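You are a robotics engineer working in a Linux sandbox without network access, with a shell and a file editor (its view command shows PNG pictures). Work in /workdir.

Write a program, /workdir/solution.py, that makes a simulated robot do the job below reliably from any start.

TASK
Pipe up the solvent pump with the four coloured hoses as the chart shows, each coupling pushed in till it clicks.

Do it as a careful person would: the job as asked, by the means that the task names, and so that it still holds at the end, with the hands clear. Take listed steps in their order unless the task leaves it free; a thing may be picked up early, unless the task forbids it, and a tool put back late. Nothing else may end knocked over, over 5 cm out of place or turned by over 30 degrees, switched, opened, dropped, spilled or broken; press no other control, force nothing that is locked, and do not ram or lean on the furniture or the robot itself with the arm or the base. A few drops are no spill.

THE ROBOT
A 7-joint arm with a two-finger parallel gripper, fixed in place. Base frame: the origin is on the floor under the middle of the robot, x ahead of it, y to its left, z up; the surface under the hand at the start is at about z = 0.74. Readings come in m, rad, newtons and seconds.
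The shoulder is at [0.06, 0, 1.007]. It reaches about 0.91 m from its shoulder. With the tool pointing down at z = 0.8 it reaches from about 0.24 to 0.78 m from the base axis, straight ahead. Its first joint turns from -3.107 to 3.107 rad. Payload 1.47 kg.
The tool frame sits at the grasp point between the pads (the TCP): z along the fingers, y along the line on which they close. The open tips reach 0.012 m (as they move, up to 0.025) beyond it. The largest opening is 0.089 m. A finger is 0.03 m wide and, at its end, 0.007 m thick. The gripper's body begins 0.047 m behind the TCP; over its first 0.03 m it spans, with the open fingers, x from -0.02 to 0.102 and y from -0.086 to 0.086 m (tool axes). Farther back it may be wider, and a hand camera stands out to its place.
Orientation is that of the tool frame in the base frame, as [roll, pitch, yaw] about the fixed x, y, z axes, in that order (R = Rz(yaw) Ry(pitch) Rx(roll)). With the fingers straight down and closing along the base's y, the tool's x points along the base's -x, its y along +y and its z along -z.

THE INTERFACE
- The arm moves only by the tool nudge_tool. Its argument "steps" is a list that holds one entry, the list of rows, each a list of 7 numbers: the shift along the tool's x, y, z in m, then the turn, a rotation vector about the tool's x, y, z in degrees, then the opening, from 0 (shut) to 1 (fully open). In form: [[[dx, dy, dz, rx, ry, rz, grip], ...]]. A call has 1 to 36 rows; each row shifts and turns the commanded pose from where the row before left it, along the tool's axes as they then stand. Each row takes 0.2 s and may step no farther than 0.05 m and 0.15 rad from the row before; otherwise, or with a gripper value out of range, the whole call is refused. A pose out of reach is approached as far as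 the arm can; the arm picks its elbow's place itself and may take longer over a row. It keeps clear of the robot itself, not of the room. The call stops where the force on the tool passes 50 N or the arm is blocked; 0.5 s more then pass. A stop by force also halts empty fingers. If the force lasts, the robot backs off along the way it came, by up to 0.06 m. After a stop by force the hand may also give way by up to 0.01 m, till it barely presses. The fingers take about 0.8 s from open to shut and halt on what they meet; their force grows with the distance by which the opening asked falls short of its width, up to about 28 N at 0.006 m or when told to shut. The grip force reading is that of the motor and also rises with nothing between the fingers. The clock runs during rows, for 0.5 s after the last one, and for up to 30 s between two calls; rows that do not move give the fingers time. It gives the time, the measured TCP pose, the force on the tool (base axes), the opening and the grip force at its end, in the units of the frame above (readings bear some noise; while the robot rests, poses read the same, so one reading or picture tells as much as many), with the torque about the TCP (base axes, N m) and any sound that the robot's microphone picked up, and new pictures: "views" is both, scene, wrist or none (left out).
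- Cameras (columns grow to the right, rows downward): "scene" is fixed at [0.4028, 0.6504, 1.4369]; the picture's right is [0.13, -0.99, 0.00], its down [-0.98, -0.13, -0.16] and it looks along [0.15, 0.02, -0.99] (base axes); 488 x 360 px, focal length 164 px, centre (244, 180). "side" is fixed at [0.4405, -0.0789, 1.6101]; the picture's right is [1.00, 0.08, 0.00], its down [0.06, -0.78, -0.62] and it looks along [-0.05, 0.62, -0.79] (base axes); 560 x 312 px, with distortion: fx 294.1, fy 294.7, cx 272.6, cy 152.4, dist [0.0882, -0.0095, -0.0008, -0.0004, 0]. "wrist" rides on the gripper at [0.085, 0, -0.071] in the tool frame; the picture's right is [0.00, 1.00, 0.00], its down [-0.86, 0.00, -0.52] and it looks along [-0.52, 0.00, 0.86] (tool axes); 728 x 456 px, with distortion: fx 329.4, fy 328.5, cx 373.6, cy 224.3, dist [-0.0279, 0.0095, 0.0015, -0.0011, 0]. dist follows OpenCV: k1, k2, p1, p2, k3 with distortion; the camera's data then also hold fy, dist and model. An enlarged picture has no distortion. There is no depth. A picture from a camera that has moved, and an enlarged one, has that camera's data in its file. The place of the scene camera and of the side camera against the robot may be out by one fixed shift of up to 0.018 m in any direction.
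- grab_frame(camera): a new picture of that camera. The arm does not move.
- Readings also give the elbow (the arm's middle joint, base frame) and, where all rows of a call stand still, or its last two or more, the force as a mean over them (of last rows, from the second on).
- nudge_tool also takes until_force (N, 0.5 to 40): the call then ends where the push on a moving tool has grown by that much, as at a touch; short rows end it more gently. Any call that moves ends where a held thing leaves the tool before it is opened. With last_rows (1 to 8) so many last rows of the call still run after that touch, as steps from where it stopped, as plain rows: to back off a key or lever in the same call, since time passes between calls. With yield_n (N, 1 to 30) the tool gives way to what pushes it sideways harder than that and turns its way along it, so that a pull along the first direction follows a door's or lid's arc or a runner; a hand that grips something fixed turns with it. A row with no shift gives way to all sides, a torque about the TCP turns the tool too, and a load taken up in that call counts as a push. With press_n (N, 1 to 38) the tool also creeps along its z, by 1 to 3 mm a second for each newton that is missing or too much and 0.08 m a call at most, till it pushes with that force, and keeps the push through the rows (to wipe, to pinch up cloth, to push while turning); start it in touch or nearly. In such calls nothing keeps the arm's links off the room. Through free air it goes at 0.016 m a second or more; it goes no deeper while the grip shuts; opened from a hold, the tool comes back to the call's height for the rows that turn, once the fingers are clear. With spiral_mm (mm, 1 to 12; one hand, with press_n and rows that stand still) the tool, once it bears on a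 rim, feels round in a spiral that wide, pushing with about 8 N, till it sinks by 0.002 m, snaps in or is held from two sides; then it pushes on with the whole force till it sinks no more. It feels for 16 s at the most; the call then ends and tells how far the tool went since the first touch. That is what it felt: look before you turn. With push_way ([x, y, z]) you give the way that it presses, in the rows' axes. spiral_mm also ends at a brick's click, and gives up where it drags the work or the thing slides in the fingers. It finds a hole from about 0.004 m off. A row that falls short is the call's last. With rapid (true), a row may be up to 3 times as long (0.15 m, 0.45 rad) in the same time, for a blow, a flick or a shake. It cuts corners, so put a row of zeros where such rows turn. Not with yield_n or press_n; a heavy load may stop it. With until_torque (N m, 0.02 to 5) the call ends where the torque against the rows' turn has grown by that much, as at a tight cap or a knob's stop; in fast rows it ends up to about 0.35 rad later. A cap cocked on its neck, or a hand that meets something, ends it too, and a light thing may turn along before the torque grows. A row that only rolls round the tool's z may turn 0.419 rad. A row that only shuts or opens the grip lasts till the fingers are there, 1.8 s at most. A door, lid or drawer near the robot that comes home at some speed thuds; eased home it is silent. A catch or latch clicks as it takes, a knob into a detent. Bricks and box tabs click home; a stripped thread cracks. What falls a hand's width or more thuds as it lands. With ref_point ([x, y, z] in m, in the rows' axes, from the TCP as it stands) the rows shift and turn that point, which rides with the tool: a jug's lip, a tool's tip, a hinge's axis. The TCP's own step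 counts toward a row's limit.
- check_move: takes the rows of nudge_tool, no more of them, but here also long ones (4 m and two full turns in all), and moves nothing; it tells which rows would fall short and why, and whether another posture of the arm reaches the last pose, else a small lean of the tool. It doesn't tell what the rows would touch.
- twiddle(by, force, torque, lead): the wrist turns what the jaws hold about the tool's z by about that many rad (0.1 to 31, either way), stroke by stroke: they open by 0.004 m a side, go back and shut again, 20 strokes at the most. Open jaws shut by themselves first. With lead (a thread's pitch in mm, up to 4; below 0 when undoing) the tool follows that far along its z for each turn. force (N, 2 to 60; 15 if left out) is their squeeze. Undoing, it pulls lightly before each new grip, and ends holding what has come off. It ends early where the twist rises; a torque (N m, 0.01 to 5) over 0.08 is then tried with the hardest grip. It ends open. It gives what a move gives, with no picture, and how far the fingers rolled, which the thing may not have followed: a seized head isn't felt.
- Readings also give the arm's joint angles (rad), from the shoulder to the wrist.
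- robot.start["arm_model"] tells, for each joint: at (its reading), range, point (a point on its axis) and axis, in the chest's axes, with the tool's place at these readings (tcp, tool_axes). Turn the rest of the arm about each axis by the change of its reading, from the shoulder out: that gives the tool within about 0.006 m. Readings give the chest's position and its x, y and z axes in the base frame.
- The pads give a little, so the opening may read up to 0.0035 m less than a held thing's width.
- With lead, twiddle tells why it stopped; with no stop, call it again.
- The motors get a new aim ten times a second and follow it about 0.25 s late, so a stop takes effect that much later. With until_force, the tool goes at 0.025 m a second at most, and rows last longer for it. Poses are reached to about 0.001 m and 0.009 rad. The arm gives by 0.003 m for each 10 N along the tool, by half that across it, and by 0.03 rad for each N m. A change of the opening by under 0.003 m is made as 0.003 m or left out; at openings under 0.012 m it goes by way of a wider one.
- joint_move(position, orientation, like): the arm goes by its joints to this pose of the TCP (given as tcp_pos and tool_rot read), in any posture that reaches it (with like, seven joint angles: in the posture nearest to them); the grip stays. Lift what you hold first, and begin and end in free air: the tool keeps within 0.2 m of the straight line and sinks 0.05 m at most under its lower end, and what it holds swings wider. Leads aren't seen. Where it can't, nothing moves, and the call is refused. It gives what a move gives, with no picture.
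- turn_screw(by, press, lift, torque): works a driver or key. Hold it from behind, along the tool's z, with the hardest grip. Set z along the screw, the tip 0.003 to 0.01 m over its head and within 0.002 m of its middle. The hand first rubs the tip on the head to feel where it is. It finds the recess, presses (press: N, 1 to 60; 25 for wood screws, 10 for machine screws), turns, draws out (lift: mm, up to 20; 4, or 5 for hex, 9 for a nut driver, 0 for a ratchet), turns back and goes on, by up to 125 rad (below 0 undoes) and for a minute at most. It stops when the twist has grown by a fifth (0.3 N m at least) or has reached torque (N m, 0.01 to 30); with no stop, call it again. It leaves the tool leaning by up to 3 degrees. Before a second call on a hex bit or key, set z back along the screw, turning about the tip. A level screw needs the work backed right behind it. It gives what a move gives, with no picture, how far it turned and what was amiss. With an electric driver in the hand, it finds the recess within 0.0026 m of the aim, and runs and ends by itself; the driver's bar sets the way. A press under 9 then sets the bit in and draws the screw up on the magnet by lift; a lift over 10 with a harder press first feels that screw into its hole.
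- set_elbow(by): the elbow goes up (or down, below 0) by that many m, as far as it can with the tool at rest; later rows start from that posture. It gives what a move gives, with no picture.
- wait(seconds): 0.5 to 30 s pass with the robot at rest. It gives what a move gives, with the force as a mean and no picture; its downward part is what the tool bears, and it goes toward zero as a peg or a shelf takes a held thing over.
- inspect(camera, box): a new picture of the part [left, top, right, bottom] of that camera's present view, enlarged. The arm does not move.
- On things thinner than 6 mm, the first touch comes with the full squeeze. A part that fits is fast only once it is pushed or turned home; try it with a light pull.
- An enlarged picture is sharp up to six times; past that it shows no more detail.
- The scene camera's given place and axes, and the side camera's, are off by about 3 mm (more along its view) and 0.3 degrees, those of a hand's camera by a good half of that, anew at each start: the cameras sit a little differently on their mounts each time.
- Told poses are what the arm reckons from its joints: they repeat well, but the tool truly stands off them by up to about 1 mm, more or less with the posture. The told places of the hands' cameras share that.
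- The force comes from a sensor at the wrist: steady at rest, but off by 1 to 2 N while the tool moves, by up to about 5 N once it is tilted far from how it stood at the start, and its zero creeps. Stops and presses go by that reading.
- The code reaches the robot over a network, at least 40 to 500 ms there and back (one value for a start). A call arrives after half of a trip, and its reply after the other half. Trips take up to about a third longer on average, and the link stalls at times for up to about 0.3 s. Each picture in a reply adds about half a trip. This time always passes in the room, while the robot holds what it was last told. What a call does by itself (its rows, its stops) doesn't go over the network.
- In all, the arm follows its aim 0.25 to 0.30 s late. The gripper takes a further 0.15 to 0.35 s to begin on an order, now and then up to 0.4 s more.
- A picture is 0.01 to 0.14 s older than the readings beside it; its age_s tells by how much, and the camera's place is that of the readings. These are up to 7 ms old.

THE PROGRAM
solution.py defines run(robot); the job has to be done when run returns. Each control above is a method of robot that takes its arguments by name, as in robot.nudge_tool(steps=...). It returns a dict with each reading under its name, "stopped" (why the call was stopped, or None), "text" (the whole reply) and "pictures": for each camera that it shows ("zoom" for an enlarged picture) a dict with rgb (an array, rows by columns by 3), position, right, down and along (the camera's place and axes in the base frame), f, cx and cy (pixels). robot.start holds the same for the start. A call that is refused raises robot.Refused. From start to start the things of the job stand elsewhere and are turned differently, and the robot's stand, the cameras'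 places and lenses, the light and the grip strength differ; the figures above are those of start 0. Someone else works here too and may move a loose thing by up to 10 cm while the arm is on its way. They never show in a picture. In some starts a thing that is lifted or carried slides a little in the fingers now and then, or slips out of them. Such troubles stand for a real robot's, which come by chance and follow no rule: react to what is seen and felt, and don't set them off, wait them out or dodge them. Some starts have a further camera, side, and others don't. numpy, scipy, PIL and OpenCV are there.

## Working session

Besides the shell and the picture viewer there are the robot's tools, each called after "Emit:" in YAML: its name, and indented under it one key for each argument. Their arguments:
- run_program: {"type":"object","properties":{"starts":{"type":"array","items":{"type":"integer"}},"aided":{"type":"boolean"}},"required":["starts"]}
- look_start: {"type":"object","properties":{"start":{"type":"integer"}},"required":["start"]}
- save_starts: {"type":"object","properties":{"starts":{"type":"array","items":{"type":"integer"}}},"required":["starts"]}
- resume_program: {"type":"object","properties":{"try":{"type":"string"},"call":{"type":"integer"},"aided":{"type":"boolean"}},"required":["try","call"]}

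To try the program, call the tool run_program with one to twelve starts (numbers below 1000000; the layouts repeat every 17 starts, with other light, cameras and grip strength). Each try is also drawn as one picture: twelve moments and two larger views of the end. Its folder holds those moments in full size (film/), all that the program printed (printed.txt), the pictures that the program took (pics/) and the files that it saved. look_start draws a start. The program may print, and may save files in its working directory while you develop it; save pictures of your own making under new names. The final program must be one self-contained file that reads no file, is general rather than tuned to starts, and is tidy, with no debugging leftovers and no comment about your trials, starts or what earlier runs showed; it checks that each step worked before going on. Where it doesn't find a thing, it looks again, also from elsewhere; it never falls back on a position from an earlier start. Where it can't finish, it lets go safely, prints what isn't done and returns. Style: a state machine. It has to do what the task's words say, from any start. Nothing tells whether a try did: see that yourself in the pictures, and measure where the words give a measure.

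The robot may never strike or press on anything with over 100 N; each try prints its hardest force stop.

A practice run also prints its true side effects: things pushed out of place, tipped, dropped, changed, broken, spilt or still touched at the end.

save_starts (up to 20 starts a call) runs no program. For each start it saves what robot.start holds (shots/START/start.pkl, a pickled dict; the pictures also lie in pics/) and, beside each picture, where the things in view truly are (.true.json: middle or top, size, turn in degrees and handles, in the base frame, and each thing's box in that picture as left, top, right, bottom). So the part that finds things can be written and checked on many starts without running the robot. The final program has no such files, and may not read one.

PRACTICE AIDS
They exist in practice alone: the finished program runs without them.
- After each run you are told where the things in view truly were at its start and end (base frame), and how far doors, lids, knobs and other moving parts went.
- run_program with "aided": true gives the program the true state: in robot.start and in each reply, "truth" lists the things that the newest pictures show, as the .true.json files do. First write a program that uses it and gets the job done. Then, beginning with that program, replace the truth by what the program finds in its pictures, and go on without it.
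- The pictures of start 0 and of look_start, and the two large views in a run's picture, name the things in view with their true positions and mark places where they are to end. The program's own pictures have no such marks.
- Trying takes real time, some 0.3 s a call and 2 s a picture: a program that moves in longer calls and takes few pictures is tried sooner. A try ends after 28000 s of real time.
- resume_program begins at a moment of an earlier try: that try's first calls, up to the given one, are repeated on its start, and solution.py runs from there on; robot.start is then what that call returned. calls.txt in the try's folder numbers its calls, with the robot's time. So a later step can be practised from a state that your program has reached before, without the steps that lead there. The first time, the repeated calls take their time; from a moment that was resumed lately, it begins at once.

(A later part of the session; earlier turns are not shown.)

```bash
cd /workdir && cat parts/p3_arm.py; cat build.sh; cat dev.py
```

```text
# ---------------------------------------------------------------------------- the arm

FULL_OPENING = 0.0887
LEAST_REACH = 0.29


class Kinematics:
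    """The arm's chain, for choosing a posture that keeps every joint off its limits."""

    def __init__(self, start):
        model = start["arm_model"]
        chest, axes = np.array(start["chest position"]), np.array(start["chest axes"])
        self.zero = np.array(model["at"])
        self.low, self.high = np.array(model["range"]).T
        self.points = chest + np.array(model["point"]) @ axes
        self.axes = np.array(model["axis"]) @ axes
        self.axes /= np.linalg.norm(self.axes, axis=1, keepdims=True)
        self.tcp = chest + np.array(model["tcp"]) @ axes
        self.tool = Rotation.from_matrix((np.array(model["tool_axes"]) @ axes).T).as_matrix()

    def forward(self, joints):
        """The tool's position and axes, and the Jacobian."""
        turns = Rotation.from_rotvec(self.axes * (joints - self.zero)[:, None]).as_matrix()
        rot, shift, points, axes = np.eye(3), np.zeros(3), [], []
        for point, axis, own in zip(self.points, self.axes, turns):
            points.append(rot @ point + shift)
            axes.append(rot @ axis)
            rot = rot @ own
            shift = points[-1] - rot @ point
        position, axes = rot @ self.tcp + shift, np.array(axes)
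        return position, rot @ self.tool, np.vstack([np.cross(axes, position - np.array(points)).T, axes.T])

    def solve(self, joints, position, rot, rounds=30):
        """Joint angles near the given ones that reach the pose, limits aside; None if out of reach."""
        joints = joints.copy()
        for _ in range(rounds):
            at, axes, jacobian = self.forward(joints)
            error = np.r_[position - at, turn_between(axes, rot)]
            if np.abs(error).max() < 5e-4:
                return joints
            step = jacobian.T @ np.linalg.solve(jacobian @ jacobian.T + 1e-4 * np.eye(6), error)
            joints += step * min(1.0, 0.4 / np.abs(step).max())
        return None

    def shifted(self, joints, position):
        """Joint angles near the given ones that bring the tool to the position, whichever way it then points."""
        for _ in range(6):
            at, _, jacobian = self.forward(joints)
            joints = np.clip(joints + np.linalg.pinv(jacobian[:3], 0.05) @ (position - at), self.low, self.high)
        return joints

    def within_reach(self, position, rot):
        """That pose, moved away from the robot or towards it as far as the arm's reach demands."""
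        outward = position * [1, 1, 0] / np.linalg.norm(position[:2])
        position = position + max(0.0, LEAST_REACH - position @ outward) * outward
        while position @ outward > 0.45 and next(self.postures(position + 0.02 * outward, rot), None) is None:
            position = position - 0.02 * outward
        return position, rot

    def margin(self, joints, poses):
        """The least distance from a joint limit while the tool goes through the poses."""
        least = np.minimum(joints - self.low, self.high - joints).min()
        for (p0, r0), (p1, r1) in zip(poses, poses[1:]):
            swing = turn_between(r0, r1)
            count = int(max(np.linalg.norm(p1 - p0) / 0.08, np.linalg.norm(swing) / 0.5)) + 1
            for share in np.arange(1, count + 1) / count:
                joints = self.solve(joints, p0 + share * (p1 - p0), turn(share * swing) @ r0, 12)
                if joints is None:
                    return -np.inf
                least = min(least, np.minimum(joints - self.low, self.high - joints).min())
        return least

    def postures(self, position, rot):
        """Postures that reach the pose, from the elbow upright to the elbow swung out."""
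        bearing = np.arctan2(position[1], position[0] - self.points[0][0])
        for lean, swing in [(0.2, 0.0), (0.4, 0.7), (0.7, 1.0), (1.0, 1.2), (1.3, 1.3)]:
            for side in (1, -1) if swing else (1,):
                seed = np.array([bearing + side * swing, lean, -side * swing * 1.4, 2.0, side * lean * swing, 0.9, 0.0])
                seed[6] = wrap(np.dot(turn_between(self.forward(seed)[1], rot), rot[:, 2]))
                joints = self.solve(seed, position, rot)
                if joints is not None:
                    joints[6] = wrap(joints[6])
                    yield joints

    def best_posture(self, poses, present=None):
        """(margin, joints) for going through the poses; the present posture is kept if it has room."""
        best = (-np.inf, None)
        if present is not None:
            best = (self.margin(present, poses), present)
        for joints in self.postures(*poses[0]):
            if best[0] > 0.2:
                break
            margin = self.margin(joints, poses)
            if margin > best[0]:
                best = (margin, joints)
        return best


class Arm:
    """Moves the tool to poses in the base frame and keeps the latest readings."""

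    def __init__(self, robot):
        self.robot = robot
        self.chain = Kinematics(robot.start)
        self.sounds = Counter()
        self.take(robot.start)
        self.aim, self.aim_rot = self.position, self.rot
        self.grip = min(1.0, self.opening / FULL_OPENING)

    def take(self, reply):
        self.reply = reply
        self.position = np.array(reply["tcp_pos"], float)
        self.rot = Rotation.from_euler("xyz", reply["tool_rot"]).as_matrix()
        self.force = np.array(reply.get("mean force", reply["wrist_force"]), float)
        self.opening = float(reply["opening"])
        self.joints = np.array(reply["joint angles"], float)
        self.sounds.update(sound for sound in ("snap", "pop") if sound in str(reply.get("heard")))

    def move(self, *poses, opening=None, step=0.04, rest=0, loaded=False, **options):
        """Go in straight lines through the poses (position, axes). True if the last one was reached.

        With loaded, the tool is expected to give way, and its aim is not reset to where it stands.
        """
        if opening is not None:
            self.grip = float(np.clip(opening / FULL_OPENING, 0.0, 1.0))
        rows, position, rot = [], self.aim, self.aim_rot
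        for goal, goal_rot in poses:
            swing = turn_between(rot, goal_rot)
            count = int(max(np.linalg.norm(goal - position) / step, np.linalg.norm(swing) / 0.13)) + 1
            for _ in range(count):
                rows.append([*(rot.T @ (goal - position) / count), *np.degrees(rot.T @ swing / count), self.grip])
                rot = turn(swing / count) @ rot
            position, rot = np.array(goal, float), goal_rot
        rows += [[0.0] * 6 + [self.grip]] * rest
        for first in range(0, len(rows), 36):
            self.take(self.robot.nudge_tool(steps=[np.array(rows[first:first + 36]).tolist()], **options))
            if self.reply["stopped"]:
                break
        self.aim, self.aim_rot = position, rot
        astray = (np.linalg.norm(self.position - position) > 0.003
                  or np.linalg.norm(turn_between(self.rot, rot)) > 0.025)
        if self.reply["stopped"] or (astray and not loaded):
            self.aim, self.aim_rot = self.position, self.rot
            return False
        return True

    def set_opening(self, opening, loaded=False):
        self.move(opening=opening, rest=3, loaded=loaded)

    def venture(self, poses, force=5):
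        """Take what is held through the poses by feel. If it catches, go back the same way and return False."""
        way = [(self.aim, self.aim_rot)]
        for pose in poses:
            self.move(pose, step=0.02, until_force=force)
            if self.reply["stopped"]:
                if self.opening > 0.0008:
                    self.move(*way[:0:-1], (way[0][0] + 0.003 * UP, way[0][1]), step=0.02, until_force=5)
                return False
            way.append(pose)
        return True

    def change_posture(self, joints):
        """Go by the joints to that posture, in short steps that keep the tool near the straight line."""
        chain, start, origin = self.chain, self.joints, self.position
        goal = chain.forward(joints)[0]
        count = int(np.abs(joints - start)[:6].max() / 0.8) + 1
        for share in np.arange(1, count + 1) / count:
            like = chain.shifted(start + share * (joints - start), origin + share * (goal - origin))
            position, rot, _ = chain.forward(like)
            try:
                self.take(self.robot.joint_move(position=position.tolist(), like=like.tolist(),
                                                orientation=Rotation.from_matrix(rot).as_euler("xyz").tolist()))
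            except self.robot.Refused:
                return False
            self.aim, self.aim_rot = self.position, self.rot
            if self.reply["stopped"]:
                return False
        return True
#!/bin/bash
cd /workdir
python3 - "$@" <<'P'
import glob,sys
t='\n\n\n'.join(open(f).read().strip('\n') for f in sorted(glob.glob('parts/p*.py')))+'\n'
if 'final' not in sys.argv: t+=open('dev.py').read()
for a in sys.argv[1:]:
    if a.endswith('.py'): t+=open(a).read()
open('solution.py','w').write(t)
compile(t,'solution.py','exec')
print(t.count('\n'),'lines')
P


# ======================= development shim (not part of the final program)
import pickle, time as _time
np.set_printoptions(suppress=True, linewidth=220, precision=4)
_TRUTH = {}
class _Spy:
    def __init__(self, robot):
        self._r = robot; self.start = robot.start; self.Refused = robot.Refused; self.n = 0
    def __getattr__(self, name):
        f = getattr(self._r, name)
        def g(**k):
            r = f(**k); self.n += 1
            if 'tcp_pos' in r: print(self.n, name, r['time'], r['tcp_pos'], r['tool_rot'], r['wrist_force'], r['opening'], r['joint angles'], r.get('stopped') or '', k if name == 'joint_move' else '', file=moves, flush=True)
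            if r.get('truth') and r.get('pictures'): _TRUTH['t'] = r['truth']
            if r.get('stopped'): print('      call', self.n, name, 'stopped:', r['stopped'][:60], r.get('wrist_force'), file=log)
            if r.get('heard') and r['heard'] != 'snap': print('      call', self.n, 'heard', r['heard'], file=log)
            return r
        return g
def _cmp(c):
    T = [t for t in _TRUTH.get('t', []) if t['name'] == c.colour + ' coupling']
    if not T: return ''
    t = min(T, key=lambda t: np.linalg.norm(c.middle - t['centre']))
    return f"err {((c.middle-t['centre'])*1000).round(1)} h {np.degrees(wrap(c.heading-np.radians(t['yaw']+90))):.1f} p {np.degrees(c.pitch):.1f} tilt {t['tilt']}"
def _desc(j, c):
    return f"{c.colour}{(j.row.to_row(c.middle)*1000).round().astype(int).tolist()}h{np.degrees(wrap(c.heading-j.row.heading)):.0f}p{np.degrees(c.pitch):.0f}"
def _draw(sc, res=0.0015):
    W, H = int(.86/res), int(.47/res); im = np.full((H, W, 3), 235, np.uint8)
    px = lambda P: (lambda L: np.c_[(0.43-L[:, 1])/res, (0.14-L[:, 0])/res].astype(int))(sc.row.to_row(np.reshape(P, (-1, 3))))
    col = {'red': (0, 0, 220), 'green': (0, 150, 0), 'blue': (220, 60, 0), 'yellow': (0, 180, 220)}
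    cv2.line(im, (int(.17/res), int(.14/res)), (int(.69/res), int(.14/res)), (0, 0, 0), 1)
    for k in range(8): cv2.circle(im, tuple(px(sc.row.port(k))[0].tolist()), 3, (0, 0, 0), -1)
    for c, P in sc.hoses.items():
        for q, p in zip(px(P), P): cv2.circle(im, tuple(q.tolist()), 1 + int(p[2]-sc.row.table > .008), col[c], -1)
    for c in sc.couplings:
        a, b, d = [tuple(q.tolist()) for q in px(c.at(np.array([-.008, .008, .0225])))]
        cv2.line(im, a, b, col[c.colour], int(.013/res)); cv2.line(im, a, d, (0, 0, 0), 1)
    return im
_FITS = []; _MOVES = []
_ref = Coupling.refined
def _refined(self, *a, **k):
    r = _ref(self, *a, **k); _FITS.append(r); return r
Coupling.refined = _refined
_take = Arm.take
def _took(self, reply):
    _take(self, reply); _MOVES.append((self.position, self.force))
Arm.take = _took
def _save(j, n):
    d = {k: v for k, v in vars(j).items() if k in ('offset', 'white', 'chart', 'lookouts', 'plugged', 'rounds', 'failures', 'mishaps', 'colour', 'port', 'held', 'socket', 'lowest', 'attempts', 'path')}
    d['row'] = j.row.values; d['target'] = j.target and (j.target.colour, j.target.values)
    _SAVED[n] = pickle.loads(pickle.dumps(d)); pickle.dump(_SAVED, open('states.pkl', 'wb'))
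_SAVED = {}
def run(robot):
    global log, moves
    log = open('log.txt', 'w'); moves = open('moves.txt', 'w')
    spy = _Spy(robot)
    if 'DEV_START' in globals():
        s0 = pickle.load(open(f'/workdir/shots/{DEV_START % 17}/start.pkl', 'rb')); spy.start = {**s0, **{k: v for k, v in robot.start.items() if k != 'pictures'}}
    j = Job(spy); state = j.find_ports; t0 = _time.time()
    if 'DEV_START' in globals():
        j.first_view = View(robot.grab_frame(camera='wrist')['pictures']['wrist'])
    if 'DEV_BEGIN' in globals(): state = DEV_BEGIN(j)
    while state is not None:
        name = state.__name__; n0 = spy.n; _FITS.clear(); _MOVES.clear()
        state = state(); a = j.arm; nxt = state and state.__name__
        s = f"[{spy.n} t{a.reply['time']:.0f} r{_time.time()-t0:.0f}] {name}: "
        try:
            _save(j, spy.n)
            if name in ('find_ports', 'calibrate'): s += f"{j.row.values} off {(j.offset*1000).round(1)}"
            if name == 'study_chart': s += str(j.chart)
            if name == 'survey':
                s += f"#{j.rounds} " + ' '.join(_desc(j, c) for k in HUES for c in j.loose(k)) + f" | in {sorted(j.plugged)}"
                s += ' gaps ' + str([round(j.scene.gap_at(p) * 1000, 1) for p in sorted(j.plugged)]) + ' shows ' + str([round(float(j.scene.shows(c, p)), 1) for p in sorted(j.plugged) for c in j.chart if p in j.chart[c]])
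                cv2.imwrite(f'scene{j.rounds:02d}.png', _draw(j.scene))
                pickle.dump((j.row.values, j.offset, j.white, j.plugged, spy.n), open(f'scene{j.rounds:02d}.pkl', 'wb'))
            if name == 'choose' and nxt != 'finish': s += ' '.join(f"{o[2][0]}{'' if o[4] is None else o[4]}{o[1].__name__.split('_')[-1][:2]}:{o[0]:.1f}" for o in j.options)
            if name == 'next_option': s += f"{nxt} {j.colour} {j.target and _desc(j, j.target)} {j.port}"
            if name == 'grasp': s += f"{_cmp(_FITS[-1][0])} sh {np.round(_FITS[0][1], 2)} open {a.opening} z {(a.position[2]-j.row.table)*1000:.1f} held {j.held and ((j.held[0]*1000).round(1), round(float(j.held[1]), 2))} -> {nxt}"
            if name == 'carry': s += f"open {a.opening} F {a.force} -> {nxt}"
            if name == 'align': s += f"{_cmp(j.in_hand(*j.held))} sh {[round(float(f[1][0]), 2) for f in _FITS]} held {(j.held[0]*1000).round(1)} -> {nxt}"
            if name in ('push', 'shove'):
                k = 0 if name == 'push' else max(0, len(_MOVES) - 14)
                P = np.array([m[0] for m in _MOVES[k:]]); F = np.array([m[1] for m in _MOVES[k:]]); P = (P - P[0]) @ j.row.axes * 1000; F = -(F - F[0]) @ j.row.axes
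                s += f"{'snap' if a.sounds['snap'] else ''} " + ' '.join(f"{p[0]-3:.1f}/{f[0]:.0f}({f[1]:.0f},{f[2]:.0f})" for p, f in zip(P[1:], F[1:])) + f" off {P[-2,1:].round(1)} -> {nxt}"
            if name == 'take_hose': s += f"open {a.opening} z {(a.position[2] - j.row.table) * 1000:.1f} path {[(j.row.to_row(p) * 1000).round().astype(int).tolist() for p, _ in j.path]} -> {nxt}"
        except Exception as e: s += ' DEV ' + repr(e)
        if name not in ('let_go', 'withdraw', 'prepare_pull') and not (name == 'carry' and nxt == 'align'): print(s, file=log, flush=True)
def _restore(j, D, n):
    S = pickle.load(open(f'/workdir/runs/{D}/states.pkl', 'rb')); d = dict(S[max(k for k in S if k <= n)])
    j.row = Row(*d.pop('row')); t = d.pop('target'); j.target = t and Coupling(*t); vars(j).update(d)
```

```bash
cd /workdir && cat parts/p1_view.py parts/p2a_ports.py
```

```text
# ---------------------------------------------------------------------------- pictures

HUES = {"red": 1.0, "yellow": 48.0, "green": 139.0, "blue": -138.0}
FINGER_EDGES = [((0.015, 0.00785, 0.0096), (0.015, 0.00785, -0.0014), (0, -1, 0)),
                ((0.015, 0.004, 0.0116), (0.015, 0.0064, 0.0116), (0, 0, -1)),
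                ((0.011, 0.0, 0.0113), (-0.011, 0.0, 0.0113), (0, 0, -1)),
                ((-0.0142, 0.0, 0.0073), (-0.0142, 0.0, -0.0087), (1, 0, 0))]


class View:
    """A picture of the wrist camera. offset corrects the camera's place (in its own axes), white its colour cast."""

    def __init__(self, picture, offset=(0.0, 0.0, 0.0), white=1.0):
        self.rgb = (picture["rgb"] / white).astype(np.float32)
        self.grey = self.rgb.mean(axis=2)
        self.axes = np.array([picture["right"], picture["down"], picture["along"]], float)
        self.position = np.array(picture["position"], float) + np.asarray(offset) @ self.axes
        self.focal = np.array([picture["f"], picture.get("fy", picture["f"])], float)
        self.centre = np.array([picture["cx"], picture["cy"]], float)
        self.dist = np.array(picture.get("dist", np.zeros(5)), float)
        self.open = np.ones(self.grey.shape, np.uint8)
        self.masks = {}

    def depth(self, points):
        return (points - self.position) @ self.axes[2]

    def project(self, points):
        local = (points - self.position) @ self.axes.T
        x, y = (local[:, :2] / np.maximum(local[:, 2:], 0.005)).T
        k1, k2, p1, p2, k3 = self.dist
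        r2 = x * x + y * y
        radial = 1 + r2 * (k1 + r2 * (k2 + r2 * k3))
        return np.stack([x * radial + 2 * p1 * x * y + p2 * (r2 + 2 * x * x),
                         y * radial + 2 * p2 * x * y + p1 * (r2 + 2 * y * y)], axis=1) * self.focal + self.centre

    def rays(self, pixels):
        matrix = np.array([[self.focal[0], 0, self.centre[0]], [0, self.focal[1], self.centre[1]], [0, 0, 1]])
        flat = cv2.undistortPoints(np.array(pixels, float).reshape(-1, 1, 2), matrix, self.dist).reshape(-1, 2)
        return np.c_[flat, np.ones(len(flat))] @ self.axes

    def on_level(self, pixels, height):
        rays = self.rays(pixels)
        return self.position + rays * (height - self.position[2]) / rays[:, 2:]

    def hide(self, corners):
        """Mark what lies behind a convex body as not to be seen."""
        hull = cv2.convexHull(np.clip(self.project(corners), -2e4, 2e4).astype(np.int32))
        cv2.fillConvexPoly(self.open, hull, 0)

    def unhidden(self):
        view = copy(self)
        view.open = np.ones_like(self.open)
        return view

    def only(self, colour):
        """The same view with the hoses of the other colours marked as hiding what is behind them."""
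        view = copy(self)
        view.open = self.open * ~np.any([self.mask(other) for other in HUES if other != colour], axis=0)
        return view

    def tint(self, colour):
        """How much of that colour each pixel holds, in grey levels."""
        red, green, blue = self.rgb.transpose(2, 0, 1)
        a, b = red - (green + blue) / 2, (green - blue) * 0.866
        cos, sin = np.cos(np.radians(HUES[colour])), np.sin(np.radians(HUES[colour]))
        return np.maximum(a * cos + b * sin - 1.5 * np.abs(b * cos - a * sin), 0).astype(np.float32)

    def mask(self, colour):
        if colour not in self.masks:
            tint = cv2.GaussianBlur(self.tint(colour), (0, 0), 0.6)
            peak = cv2.dilate(tint, np.ones((5, 5), np.uint8))
            least = 0.14 * self.rgb.max(axis=2) + 0.06 * np.percentile(self.grey[::4, ::4], 90)
            self.masks[colour] = (tint > least) & (tint > 0.4 * peak)
        return self.masks[colour]


def sample(image, pixels, order=1):
    """The image's values at the pixels; 0 outside it."""
    return map_coordinates(image, [pixels[..., 1], pixels[..., 0]], order=order, cval=0)


def box_corners(low, high):
    return np.array(list(product(*zip(low, high))), float)


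def find_edges(view, image, points, tangents, outward, reach):
    """Search across an outline for where the image falls most: pixels, normals and how steep the fall is."""
    pixels = view.project(points)
    normals = (view.project(points + 1e-3 * tangents) - pixels)[:, ::-1] * [1, -1]
    normals /= np.linalg.norm(normals, axis=1, keepdims=True) + 1e-9
    normals *= np.sign(np.sum(normals * (view.project(points + 1e-3 * outward) - pixels), axis=1, keepdims=True))
    span = max(2.0, reach * view.focal[0] / np.median(view.depth(points)))
    steps = np.arange(-span - 2, span + 2.1, 0.5)
    lines = pixels[:, None] + steps[:, None] * normals[:, None]
    fall = -gaussian_filter1d(sample(image, lines), 2.0, axis=1, order=1, mode="nearest")
    best = np.argmax((fall * np.exp(-0.5 * (steps / span) ** 2))[:, 4:-4], axis=1) + 4
    before, peak, after = (fall[np.arange(len(best)), best + k] for k in (-1, 0, 1))
    shift = np.clip((after - before) / (2 * np.maximum(2 * peak - before - after, 1e-6)), -1, 1)
    found = pixels + (steps[best] + 0.5 * shift)[:, None] * normals
    seen = sample(view.open, np.stack([pixels, found - 2 * normals, found, found + 2 * normals]), 0).all(axis=0)
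    return found, normals, np.where(seen, np.maximum(peak, 0), np.nan)


def fit_outline(outline, guess, spread, looks, reaches):
    """Fit a shape to the edges in the looks (view, image), searching less far each round.

    outline(values, view) gives points, tangents, outward directions and which points show. spread tells how far
    each value may be off the guess. Returns the values and, for each look, the share of the outline that matched.
    """
    guess, spread = np.array(guess, float), np.array(spread, float)
    values = guess
    for reach in reaches:
        edges = []
        for view, image in looks:
            points, tangents, outward, shown = outline(values, view)
            pixels, normals, fall = find_edges(view, image, points, tangents, outward, reach)
            shown = shown & np.isfinite(fall)
            usual = np.percentile(fall[shown], 80) + 1.0 if shown.any() else 1.0
            edges.append((view, pixels, normals, np.where(shown, np.clip(4 * fall / usual - 0.4, 0, 1), 0), shown))

        def misses(trial):
            return [np.sum((view.project(outline(trial, view)[0]) - pixels) * normals, axis=1)
                    for view, pixels, normals, _, _ in edges]

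        def residuals(scaled):
            return np.concatenate([miss * edge[3] for miss, edge in zip(misses(guess + scaled * spread), edges)]
                                  + [2 * scaled])

        solution = least_squares(residuals, (values - guess) / spread, loss="cauchy" if reach == reaches[-1]
                                 else "soft_l1", f_scale=1.5, max_nfev=15)
        values = guess + solution.x * spread
    return values, [np.sum((np.abs(miss) < 1.5) & (edge[3] > 0.3)) / max(edge[4].sum(), 0.3 * len(miss))
                    for miss, edge in zip(misses(values), edges)]


def finger_outline(opening):
    """Straight edges of the fully open fingertips in tool axes: points, tangents and directions into the finger."""
    points, tangents, inward = [], [], []
    for side in (1, -1):
        for start, end, way in FINGER_EDGES:
            start, end, way = (np.array(item) * [1, side, 1] for item in (start, end, way))
            points += list(np.linspace(start, end, 10) + [0, side * opening / 2, 0])
            tangents += [(end - start) / np.linalg.norm(end - start)] * 10
            inward += [way] * 10
    return np.array(points), np.array(tangents), np.array(inward, float)


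def camera_offset(view, position, rot, opening):
    """How far the camera stands off its told place, from where the open fingertips show; None if they don't."""
    points, tangents, inward = (item @ rot.T for item in finger_outline(opening))
    view = view.unhidden()

    def outline(offset, _):
        return position + points - offset @ view.axes, tangents, inward, np.ones(len(points), bool)

    offset, (share,) = fit_outline(outline, np.zeros(3), [0.004] * 3, [(view, view.grey)], (0.004, 0.002, 0.001))
    return offset if share > 0.6 else None

# ---------------------------------------------------------------------------- the apparatus

PORT_NAMES = ["SOLVENT", "FILL", "DRAIN", "A IN", "A OUT", "B IN", "B OUT", "WASTE"]
PORT_OFFSETS = np.array([0.225, 0.138, 0.086, 0.015, -0.037, -0.093, -0.145, -0.225])
TABLE = 0.74
PORT_HEIGHT = 0.030
RING_RADIUS, HOLE_RADIUS = 0.012, 0.00425


class Row:
    """The row of ports. Its own axes: into the face, to the left along it, and up from the table."""

    def __init__(self, x, y, table, heading):
        self.values = np.array([x, y, table, heading], float)
        self.origin, self.table, self.heading = self.values[:3], table, heading
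        self.axes = turn(heading * UP)
        self.inward, self.left = self.axes[:, 0], self.axes[:, 1]

    def to_base(self, points):
        return self.origin + np.asarray(points) @ self.axes.T

    def to_row(self, points):
        return (points - self.origin) @ self.axes

    def port(self, index):
        return self.to_base([0.0, PORT_OFFSETS[index], PORT_HEIGHT])

    def port_of(self, coupling):
        """The port that this coupling sticks in, if any."""
        inward, left, height = self.to_row(coupling.middle)
        port = int(np.argmin(np.abs(PORT_OFFSETS - left)))
        if (inward > -0.024 and abs(PORT_OFFSETS[port] - left) < 0.006 and abs(height - PORT_HEIGHT) < 0.007
                and abs(wrap(coupling.heading - self.heading)) < 0.35):
            return port
        return None


def find_rings(view):
    """Where bright rings with a dark hole show, taken to stand at the height of the ports."""
    grey = cv2.resize(cv2.GaussianBlur(view.grey, (0, 0), 0.6), None, fx=2, fy=2, interpolation=cv2.INTER_CUBIC)
    groups = []
    for level in np.geomspace(30, 230, 22):
        contours, tree = cv2.findContours((grey > level).astype(np.uint8), cv2.RETR_CCOMP, cv2.CHAIN_APPROX_NONE)
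        for index, contour in enumerate(contours):
            if tree[0, index, 3] >= 0 or tree[0, index, 2] < 0 or not 30 < len(contour) < 900:
                continue
            hole = max((contours[k] for k in np.flatnonzero(tree[0, :, 3] == index)), key=cv2.contourArea)
            area, (middle, size, _) = cv2.contourArea(contour), cv2.fitEllipse(contour)
            pixel = np.array(middle) / 2 - 0.25
            if (not 0.93 < area / (np.pi * size[0] * size[1] / 4 + 1e-9) < 1.05
                    or not 0.015 < cv2.contourArea(hole) / area < 0.33
                    or np.linalg.norm(hole.mean(axis=(0, 1)) - middle) > 0.12 * max(size)
                    or view.rays(pixel)[0, 2] > -0.1):
                continue
            point = view.on_level(pixel, TABLE + PORT_HEIGHT)[0]
            if 0.66 < max(size) / 4 * view.depth(point) / view.focal[0] / RING_RADIUS < 1.5:
                group = next((g for g in groups if np.linalg.norm(g[0] - point) < 0.008), None)
                if group is None:
                    groups.append([point])
                else:
                    group.append(point)
    return np.array([np.median(group, axis=0) for group in groups]).reshape(-1, 3)


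def match_row(rings):
    """The row whose port spacing explains the rings clearly better than any other, or None."""
    tried = []
    for first, second in permutations(rings, 2):
        span = np.linalg.norm(first - second)
        left = (first - second) / span
        inward = np.cross(left, UP)
        if inward @ first < 0.2:
            continue
        for a, b in combinations(PORT_OFFSETS, 2):
            if abs(a - b - span) < 0.004 + 0.01 * span:
                middle = (first + second) / 2 - left * (a + b) / 2
                misses = np.linalg.norm(rings[:, None] - middle - np.outer(PORT_OFFSETS, left), axis=2).min(axis=0)
                tried.append((np.clip(1 - (misses / 0.006) ** 2, 0, 1).sum(), middle, np.arctan2(inward[1], inward[0])))
    score, middle, heading = max(tried, key=lambda item: item[0], default=(0, None, None))
    rival = max((item[0] for item in tried if np.linalg.norm(item[1] - middle) > 0.02), default=0)
    return Row(middle[0], middle[1], TABLE, heading) if score > max(4.2, rival + 0.8) else None


def refine_row(row, views, ports, spread, reaches):
    """Fit the row to the rims of these ports' rings. Returns it and the best share of the rims that matched."""
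    angles = np.linspace(0, 2 * np.pi, 20, endpoint=False)
    radial = np.tile(np.stack([0 * angles, np.cos(angles), np.sin(angles)], axis=1), (len(ports), 1))
    rims = RING_RADIUS * radial + np.repeat([[0, PORT_OFFSETS[port], PORT_HEIGHT] for port in ports], len(angles), 0)

    def outline(values, _):
        trial = Row(*values)
        outward = radial @ trial.axes.T
        return trial.to_base(rims), np.cross(trial.inward, outward), outward, np.ones(len(rims), bool)

    values, shares = fit_outline(outline, row.values, spread, [(view, view.grey) for view in views], reaches)
    return Row(*values), max(shares)


def table_white(view, row):
    """The camera's colour cast, from the bare table in front of the ports."""
    pixels = view.project(row.to_base(np.mgrid[-0.2:-0.03:0.005, -0.22:0.22:0.005, 0:1].reshape(3, -1).T))
    pixels = pixels[sample(view.open, pixels, 0) > 0]
    colours = np.array([sample(view.rgb[..., k], pixels) for k in range(3)]).T + 1.0
    return np.median(colours / colours.mean(axis=1, keepdims=True), axis=0) if len(pixels) else 1.0


def read_chart(view, row):
    """Which two ports each colour joins. The chart's eight lines end in the order of the ports."""
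    across, heights = np.arange(0.34, -0.34, -0.001), np.arange(0.17, 0.42, 0.001)
    wall = np.array(list(product([0.2], heights, across)))[:, [0, 2, 1]]
    pixels = view.project(row.to_base(wall)).reshape(len(heights), len(across), 2)
    masks = {colour: sample((view.mask(colour) * view.open).astype(np.float32), pixels) > 0.5 for colour in HUES}
    votes = Counter()
    for level in range(len(heights)):
        runs = []
        for colour, mask in masks.items():
            ends = np.flatnonzero(np.diff(np.r_[0, mask[level], 0])).reshape(-1, 2)
            runs += [(first, colour) for first, last in ends if 2 <= last - first <= 20]
        order = tuple(colour for _, colour in sorted(runs))
        if sorted(order) == sorted(2 * list(HUES)):
            votes[order] += 1
    order, count = (votes.most_common(1) or [(None, 0)])[0]
    if count < 6 or count < 0.7 * sum(votes.values()):
        return None
    return {colour: [port for port in range(8) if order[port] == colour] for colour in HUES}
```

```bash
cd /workdir && cat parts/p2b_hoses.py; cat sm.py; cat ms.sh wv.py ed.py; ls runs | tail -30
```

```text
# ---------------------------------------------------------------------------- couplings and hoses

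SLEEVE_RADIUS, NIPPLE_RADIUS, HOSE_RADIUS = 0.0078, 0.0036, 0.00245
CONE_BASE_RADIUS, CONE_END_RADIUS = 0.0045, 0.0034
CONE_END, SLEEVE_REAR, SLEEVE_FRONT, NIPPLE_END = -0.0228, -0.0124, 0.0116, 0.0225
CHAMFER = 0.0006
RESTING_HEIGHT = 0.0075
HOSE_LENGTH = 0.3

# weight, and places along and across a coupling where its colour is to be seen (or, below 0, is not)
COUPLING_PATTERN = [(0.6, list(product([-0.009, -0.003, 0.003, 0.009], [-0.005, 0.0, 0.005]))),
                    (0.4, [(-0.027, 0.0), (-0.030, 0.0), (-0.033, 0.0), (-0.036, 0.0)]),
                    (-0.3, [(-0.018, 0.0), (0.019, 0.0)]),
                    (-0.3, [(0.027, 0.0), (0.031, 0.0), (0.035, 0.0)]),
                    (-0.8, list(product([-0.008, 0.0, 0.008], [-0.011, 0.011])))]


class Coupling:
    """A coupling's middle and the way its nipple points."""

    def __init__(self, colour, values):
        self.colour, self.values = colour, np.array(values, float)
        self.middle, self.heading, self.pitch = self.values[:3], wrap(values[3]), values[4]
        self.axis = heading_vector(self.heading, self.pitch)
        self.side = heading_vector(self.heading + np.pi / 2)

    def at(self, along, across=0.0):
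        return self.middle + np.multiply.outer(along, self.axis) + np.multiply.outer(across, self.side)

    def balls(self):
        """Balls (middle, radius) that make up its body and the stub of hose behind it."""
        along, radii = np.array([(s, SLEEVE_RADIUS) for s in np.linspace(-0.007, 0.006, 4)]
                                + [(s, NIPPLE_RADIUS) for s in (-0.028, -0.022, -0.017, 0.015, 0.02)]).T
        return np.c_[self.at(along), radii]

    def in_line(self, view, points):
        """Which points that view sees in line with the sleeve."""
        rays = points - view.position
        rays /= np.linalg.norm(rays, axis=1, keepdims=True)
        gaps = np.cross(rays[:, None], self.at(np.linspace(-0.009, 0.009, 4)) - view.position)
        return np.linalg.norm(gaps, axis=2).min(axis=1) < SLEEVE_RADIUS + 0.003

    def outline(self, view, held):
        """The borders of its coloured parts as that view has them. In the fingers, its sides don't count."""
        sight = view.position - self.middle
        ahead = sight @ self.axis
        near = sight - ahead * self.axis
        graze = np.arccos(SLEEVE_RADIUS / max(np.linalg.norm(near), 0.01))
        near /= np.linalg.norm(near)
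        front, rear = ahead > SLEEVE_FRONT, ahead < SLEEVE_REAR
        arc = np.linspace(-1.0, 1.0, 7)
        flanks = np.pi + np.array([-1.0, -0.85, 0.85, 1.0])
        # place along the axis, radius, angles from the near side, way out along the axis (0: sideways), shown
        arcs = [(s, SLEEVE_RADIUS, [-graze, graze], 0, not held) for s in np.linspace(-0.0095, 0.009, 7)] + [
            (SLEEVE_FRONT - CHAMFER, SLEEVE_RADIUS, 0.9 * arc, 1, not front),
            (SLEEVE_FRONT, NIPPLE_RADIUS, 0.6 * arc, 1, front),
            (SLEEVE_FRONT, SLEEVE_RADIUS - CHAMFER, flanks, 1, front),
            (SLEEVE_REAR + CHAMFER / 2, SLEEVE_RADIUS - CHAMFER / 2, arc, -1, not rear),
            (SLEEVE_REAR, CONE_BASE_RADIUS, (1.3 if held else 0.8) * arc, -1, rear),
            (SLEEVE_REAR, SLEEVE_RADIUS - CHAMFER, flanks, -1, rear),
            (CONE_END, HOSE_RADIUS if rear else CONE_END_RADIUS, (1.0 if held else 0.4) * arc[::2], 1, True)]
        along, radius, angle, way, shown = np.array([(s, r, a, w, k) for s, r, angles, w, k in arcs for a in angles]).T
        radial = np.outer(np.cos(angle), near) + np.outer(np.sin(angle), np.cross(self.axis, near))
        sideways = (way == 0)[:, None]
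        return (self.at(along) + radius[:, None] * radial, np.where(sideways, self.axis, np.cross(self.axis, radial)),
                np.where(sideways, radial, np.outer(way, self.axis)), shown > 0)

    def refined(self, views, spread, reaches, held=False):
        """The coupling fitted to these views, and the share of its outline that matched in each."""
        values, shares = fit_outline(lambda trial, view: Coupling(self.colour, trial).outline(view, held), self.values,
                                     spread, [(view, view.tint(self.colour)) for view in views], reaches)
        return Coupling(self.colour, values), shares

    def likeness(self, views):
        """1 where the views show sleeve, white gap and hose in their places, with nothing beside or ahead."""
        score = 0.0
        for weight, places in COUPLING_PATTERN:
            points = self.at(*np.array(places).T)
            hits = seen = 0.0
            for view in views:
                pixels = view.project(points)
                shown = sample(view.open, pixels, 0)
                hits += shown @ sample(view.mask(self.colour), pixels, 0)
                seen += shown.sum()
            score += weight * (hits + 0.3) / (seen + 1.0)
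        return score


class Scene:
    """What several views agree on within a box (in the row's axes): the couplings, and points along each hose."""

    def __init__(self, row, views, low, high):
        self.row, self.views = row, views
        grid = np.mgrid[tuple(slice(a, b, 0.0025) for a, b in zip(low, high))]
        points = row.to_base(grid.reshape(3, -1).T)
        coloured = [np.any([view.mask(colour) for colour in HUES], axis=0).astype(np.uint8) for view in views]
        for view, mask in zip(views, coloured):
            bare = view.open * (1 - cv2.dilate(mask, np.ones((3, 3), np.uint8)))
            points = points[sample(bare, view.project(points), 0) == 0]
        pixels = [view.project(points) for view in views]
        shown = [sample(view.open, p, 0) > 0 for view, p in zip(views, pixels)]
        self.couplings, self.hoses = [], {}
        for colour in HUES:
            hits, girth = [], np.inf
            for view, other, p, seen in zip(views, coloured, pixels, shown):
                own = view.mask(colour).astype(np.uint8)
                mended = cv2.morphologyEx(own, cv2.MORPH_CLOSE, np.ones((7, 7), np.uint8)) * other
                size = sample(cv2.distanceTransform(mended, cv2.DIST_L2, 5), p) - 0.4
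                hidden = (sample(other, p, 0) > 0) & (sample(mended, p, 0) == 0)
                hits.append(seen & (sample(own.astype(np.float32), p) > 0.3))
                girth = np.where(seen & ~hidden, np.minimum(girth, size * view.depth(points) / view.focal[0]), girth)
            filled = (np.sum(hits, axis=0) >= np.clip(np.sum(shown, axis=0), 2, 3)) & (girth > 0.0)
            hose, hits = points[filled], np.array(hits)[:, filled]
            for coupling in self.find_couplings(colour, hose, girth[filled]):
                hits &= ~np.array([coupling.in_line(view, hose) for view in views])
                self.couplings.append(coupling)
            self.hoses[colour] = self.trace(colour, hose[hits.sum(axis=0) >= 2])

    def find_couplings(self, colour, points, girth):
        """Try the places where the hose's colour is as thick as a sleeve."""
        views = [view.only(colour) for view in self.views]
        local = self.row.to_row(points)
        girth = np.where((local[:, 0] < 0.04) & (local[:, 2] > 0.006) & (local[:, 2] < 0.05), girth, 0)
        found = []
        for _ in range(5):
            if not len(girth) or girth.max() < 0.0035:
                break
            around = np.linalg.norm(points - points[np.argmax(girth)], axis=1)
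            middle = points[(around < 0.014) & (girth > 0.7 * girth.max())].mean(axis=0)
            girth = np.where(around < 0.018, 0, girth)
            trials = [max((Coupling(colour, [*(middle + shift * heading_vector(heading)), heading, 0.0])
                           for heading in np.radians(np.arange(first, first + 60, 10)) for shift in (-0.004, 0, 0.004)),
                          key=lambda trial: trial.likeness(views)) for first in range(0, 360, 60)]
            fits = []
            for trial in sorted(trials, key=lambda trial: -trial.likeness(views))[:2]:
                coupling, shares = trial.refined(views, [0.005, 0.005, 0.005, 0.3, 0.2], (0.004, 0.003, 0.002))
                seated = self.row.port_of(coupling) is not None
                fits.append((coupling.likeness(views) + 0.5 * np.sort(shares)[-2:].mean() + 0.3 * seated, coupling))
            found.append(max(fits, key=lambda item: item[0]))
        best = []
        for quality, coupling in sorted(found, key=lambda item: -item[0]):
            if quality > 0.95 and all(np.linalg.norm(coupling.middle - other.middle) > 0.014 for other in best):
                best.append(coupling)
        return best[:2]

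    def trace(self, colour, points):
        """Thin the space that a hose fills down to points along its middle, 5 mm or so apart."""
        tree, free, middles = cKDTree(points * [1, 1, 0.4]), np.ones(len(points), bool), np.zeros((0, 3))
        crowds = tree.query_ball_point(tree.data, 0.0045)
        for index in np.argsort([-len(crowd) for crowd in crowds]):
            if free[index] and len(crowds[index]) > 2:
                free[crowds[index]] = False
                middles = np.vstack([middles, points[crowds[index]].mean(axis=0)])
        steps = 0.001 * np.mgrid[-3:4, -3:4, -8:9:2].reshape(3, -1).T
        near = (middles[:, None] + steps).reshape(-1, 3)
        score = sum(sample(cv2.GaussianBlur(view.mask(colour).astype(np.float32), (0, 0), 1.5), view.project(near))
                    for view in self.views)
        weights = (np.exp(8 * score) * (near[:, 2] > self.row.table + 0.001)).reshape(len(middles), len(steps))
        return middles + weights @ steps / (weights.sum(axis=1, keepdims=True) + 1e-9)

    def obstacles(self, couplings, colour=None):
        """Balls on these couplings and on all hoses but the one of that colour."""
        return np.vstack([np.c_[points, np.full(len(points), HOSE_RADIUS)]
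                          for own, points in self.hoses.items() if own != colour] + [c.balls() for c in couplings])

    def shows(self, colour, port):
        """How well the views agree that a sleeve of that colour stands in front of the port, from 0 to 1."""
        points = self.row.port(port) - np.outer([0.006, 0.012, 0.018], self.row.inward)
        views = [view.only(colour) for view in self.views]
        shown = np.array([sample(view.open, view.project(points), 0) > 0 for view in views])
        hits = np.array([sample(view.mask(colour), view.project(points), 0) for view in views])
        return (hits[shown].sum() + 1) / (shown.sum() + 1)

    def gap_at(self, port):
        """How far the sleeve that was found in this port stands off the face."""
        return max((-self.row.to_row(coupling.middle)[0] - SLEEVE_FRONT for coupling in self.couplings
                    if self.row.port_of(coupling) == port), default=0.0)

    def lies_under(self, colour, other):
        """Whether the other hose cuts this one in two, in more than one view."""
        votes = 0
        for view in self.views:
            _, pieces = cv2.connectedComponents(view.mask(colour).astype(np.uint8))
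            touching = (pieces > 0) & (cv2.dilate(view.mask(other).astype(np.uint8), np.ones((5, 5), np.uint8)) > 0)
            pixels = np.argwhere(touching & (np.bincount(pieces.ravel())[pieces] > 12))
            pairs = pixels[cKDTree(pixels).query_pairs(14, output_type="ndarray")]
            votes += np.any(pieces[pairs[:, 0, 0], pairs[:, 0, 1]] != pieces[pairs[:, 1, 0], pairs[:, 1, 1]])
        return votes >= 2


def length_along(trace, start):
    """How far along the hose each point of its trace lies from the start; hidden stretches are bridged."""
    points = np.vstack([start, trace])
    steps = np.linalg.norm(points[:, None] - points, axis=2)
    return dijkstra(np.where(steps < 0.012, steps, np.where(steps < 0.04, 1.4 * steps, 0)), indices=0)[1:]
# compact summary: python3 sm.py run_dir [first_round last_round]
import sys,re,os
Q=os.environ.get('Q')
for D in [a for a in sys.argv[1:] if not a.isdigit()]:
    R=[int(a) for a in sys.argv[1:] if a.isdigit()] or [0,99]
    print('==',D); line=''; k=0
    for l in open(D+'/log.txt'):
        l=l.rstrip()
        m=re.match(r'\[(\d+) t\d+ r\d+\] (\w+): (.*)',l)
        if not m:
            if 'heard' in l: line+=' <'+l.split('heard')[1].strip()+'>'
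            elif 'stopped' in l:
                f=eval(l[l.rindex('['):]); n=sum(x*x for x in f)**.5
                if n>2.5 or 'changed' not in l: line+=f" !{l.split()[1]}:{n:.0f}N"+('' if 'changed' in l else '('+l.split('stopped:')[1][17:50]+')')
            continue
        n,name,rest=m.groups(); nxt=rest.split('-> ')[-1]
        if name=='survey':
            if line and R[0]<=k<=R[1] and not (Q and re.fullmatch(r'\S+ grasp \S+ z\S+( p\S+)? OK\d+N',line)): print(line)
            k=int(rest.split()[0][1:]); line=f"#{k}@{n}"
        elif name=='next_option':
            p=rest.replace(', ',',').split(); line+=f" {p[0].split('_')[-1]} {p[2] if p[2]!='None' else p[1]}"+(f">{p[3]}" if p[3]!='None' else '')
        elif name=='grasp':
            z=re.search(r'open (\S+) z (\S+)',rest); line+=(f" z{z[2]}" if z else '')+('' if nxt=='carry' else ' FAIL '+rest[rest.find('sh'):rest.find(' z ')])
        elif name=='carry': line+=' carry->'+nxt
        elif name=='align':
            p=re.search(r' p (\S+)',rest); line+=(f" p{p[1]}" if p else '')+('' if nxt=='push' else ' ALIGNFAIL')
        elif name in('push','shove'):
            T=re.findall(r'(-?[\d.]+)/(-?\d+)',rest); line+=f" {'OK' if 'snap' in rest else 'no'}{max(int(f) for d,f in T)}N"+('' if 'snap' in rest else f"d{max(float(d) for d,f in T)}")
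        elif name=='take_hose':
            m=re.search(r'open (\S+) z (\S+) path (.*) ->',rest); P=eval(m[3]); line+=f" o{float(m[1])*1000:.1f} z{m[2]} {P[0]}>{P[-1][:2]}".replace(', ',',')+('' if nxt=='move_hose' else ' MISS')
        elif name in('put_down','finish'): line+=' '+name
    if R[0]<=k<=R[1]: print(line)
#!/bin/bash
# montage of scenes: ms.sh run first last [cols]
python3 - "$@" <<'P'
from mont import *
import glob
D=sys.argv[1]; F=sorted(glob.glob(f'runs/{D}/scene*.png'))[int(sys.argv[2])-1:int(sys.argv[3])]
mont([cv2.imread(f)[55:290,40:540] for f in F],int(sys.argv[4]) if len(sys.argv)>4 else 5,'v/a.png',0.7,[f[-6:-4] for f in F])
P
# python3 wv.py DIR:k[:view] ...  -> montage of one survey view per round
from t4 import *
ims=[];L=[]
for a in sys.argv[1:]:
    p=a.split(':'); row,V=views_of('runs/'+p[0],int(p[1])); v=V[int(p[2]) if len(p)>2 else 2]
    ims.append(cv2.rotate(v.rgb[20:330,60:668,::-1].clip(0,255).astype(np.uint8),cv2.ROTATE_180)); L.append(a)
mont(ims,3,'v/a.png',1,L)
def sub(f,a,b):
    f='parts/'+f; s=open(f).read(); assert s.count(a)==1,(f,a,s.count(a)); open(f,'w').write(s.replace(a,b))
def between(f,a,b,new):
    f='parts/'+f; s=open(f).read(); i=s.index(a); j=s.index(b,i) if b else len(s); open(f,'w').write(s[:i]+new+s[j:])
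010_start5
011_start1
011_start5
011_start7
012_start1
013_start0
013_start10
013_start15
013_start2
013_start6
013_start9
014_start0
014_start2
014_start5
014_start7
015_start9
016_start1
016_start10
016_start11
016_start13
016_start15
016_start2
016_start3
016_start4
016_start8
016_start9
017_start26
017_start9
018_start26
018_start9
```

```bash
cd /workdir && ./build.sh && grep -n "MOST_ROUNDS" solution.py && rm -rf parts_019 && cp -r parts parts_019
```

```text
1459 lines
922:MOST_ROUNDS = 36
1111:        if not unfinished or self.rounds > MOST_ROUNDS:
```

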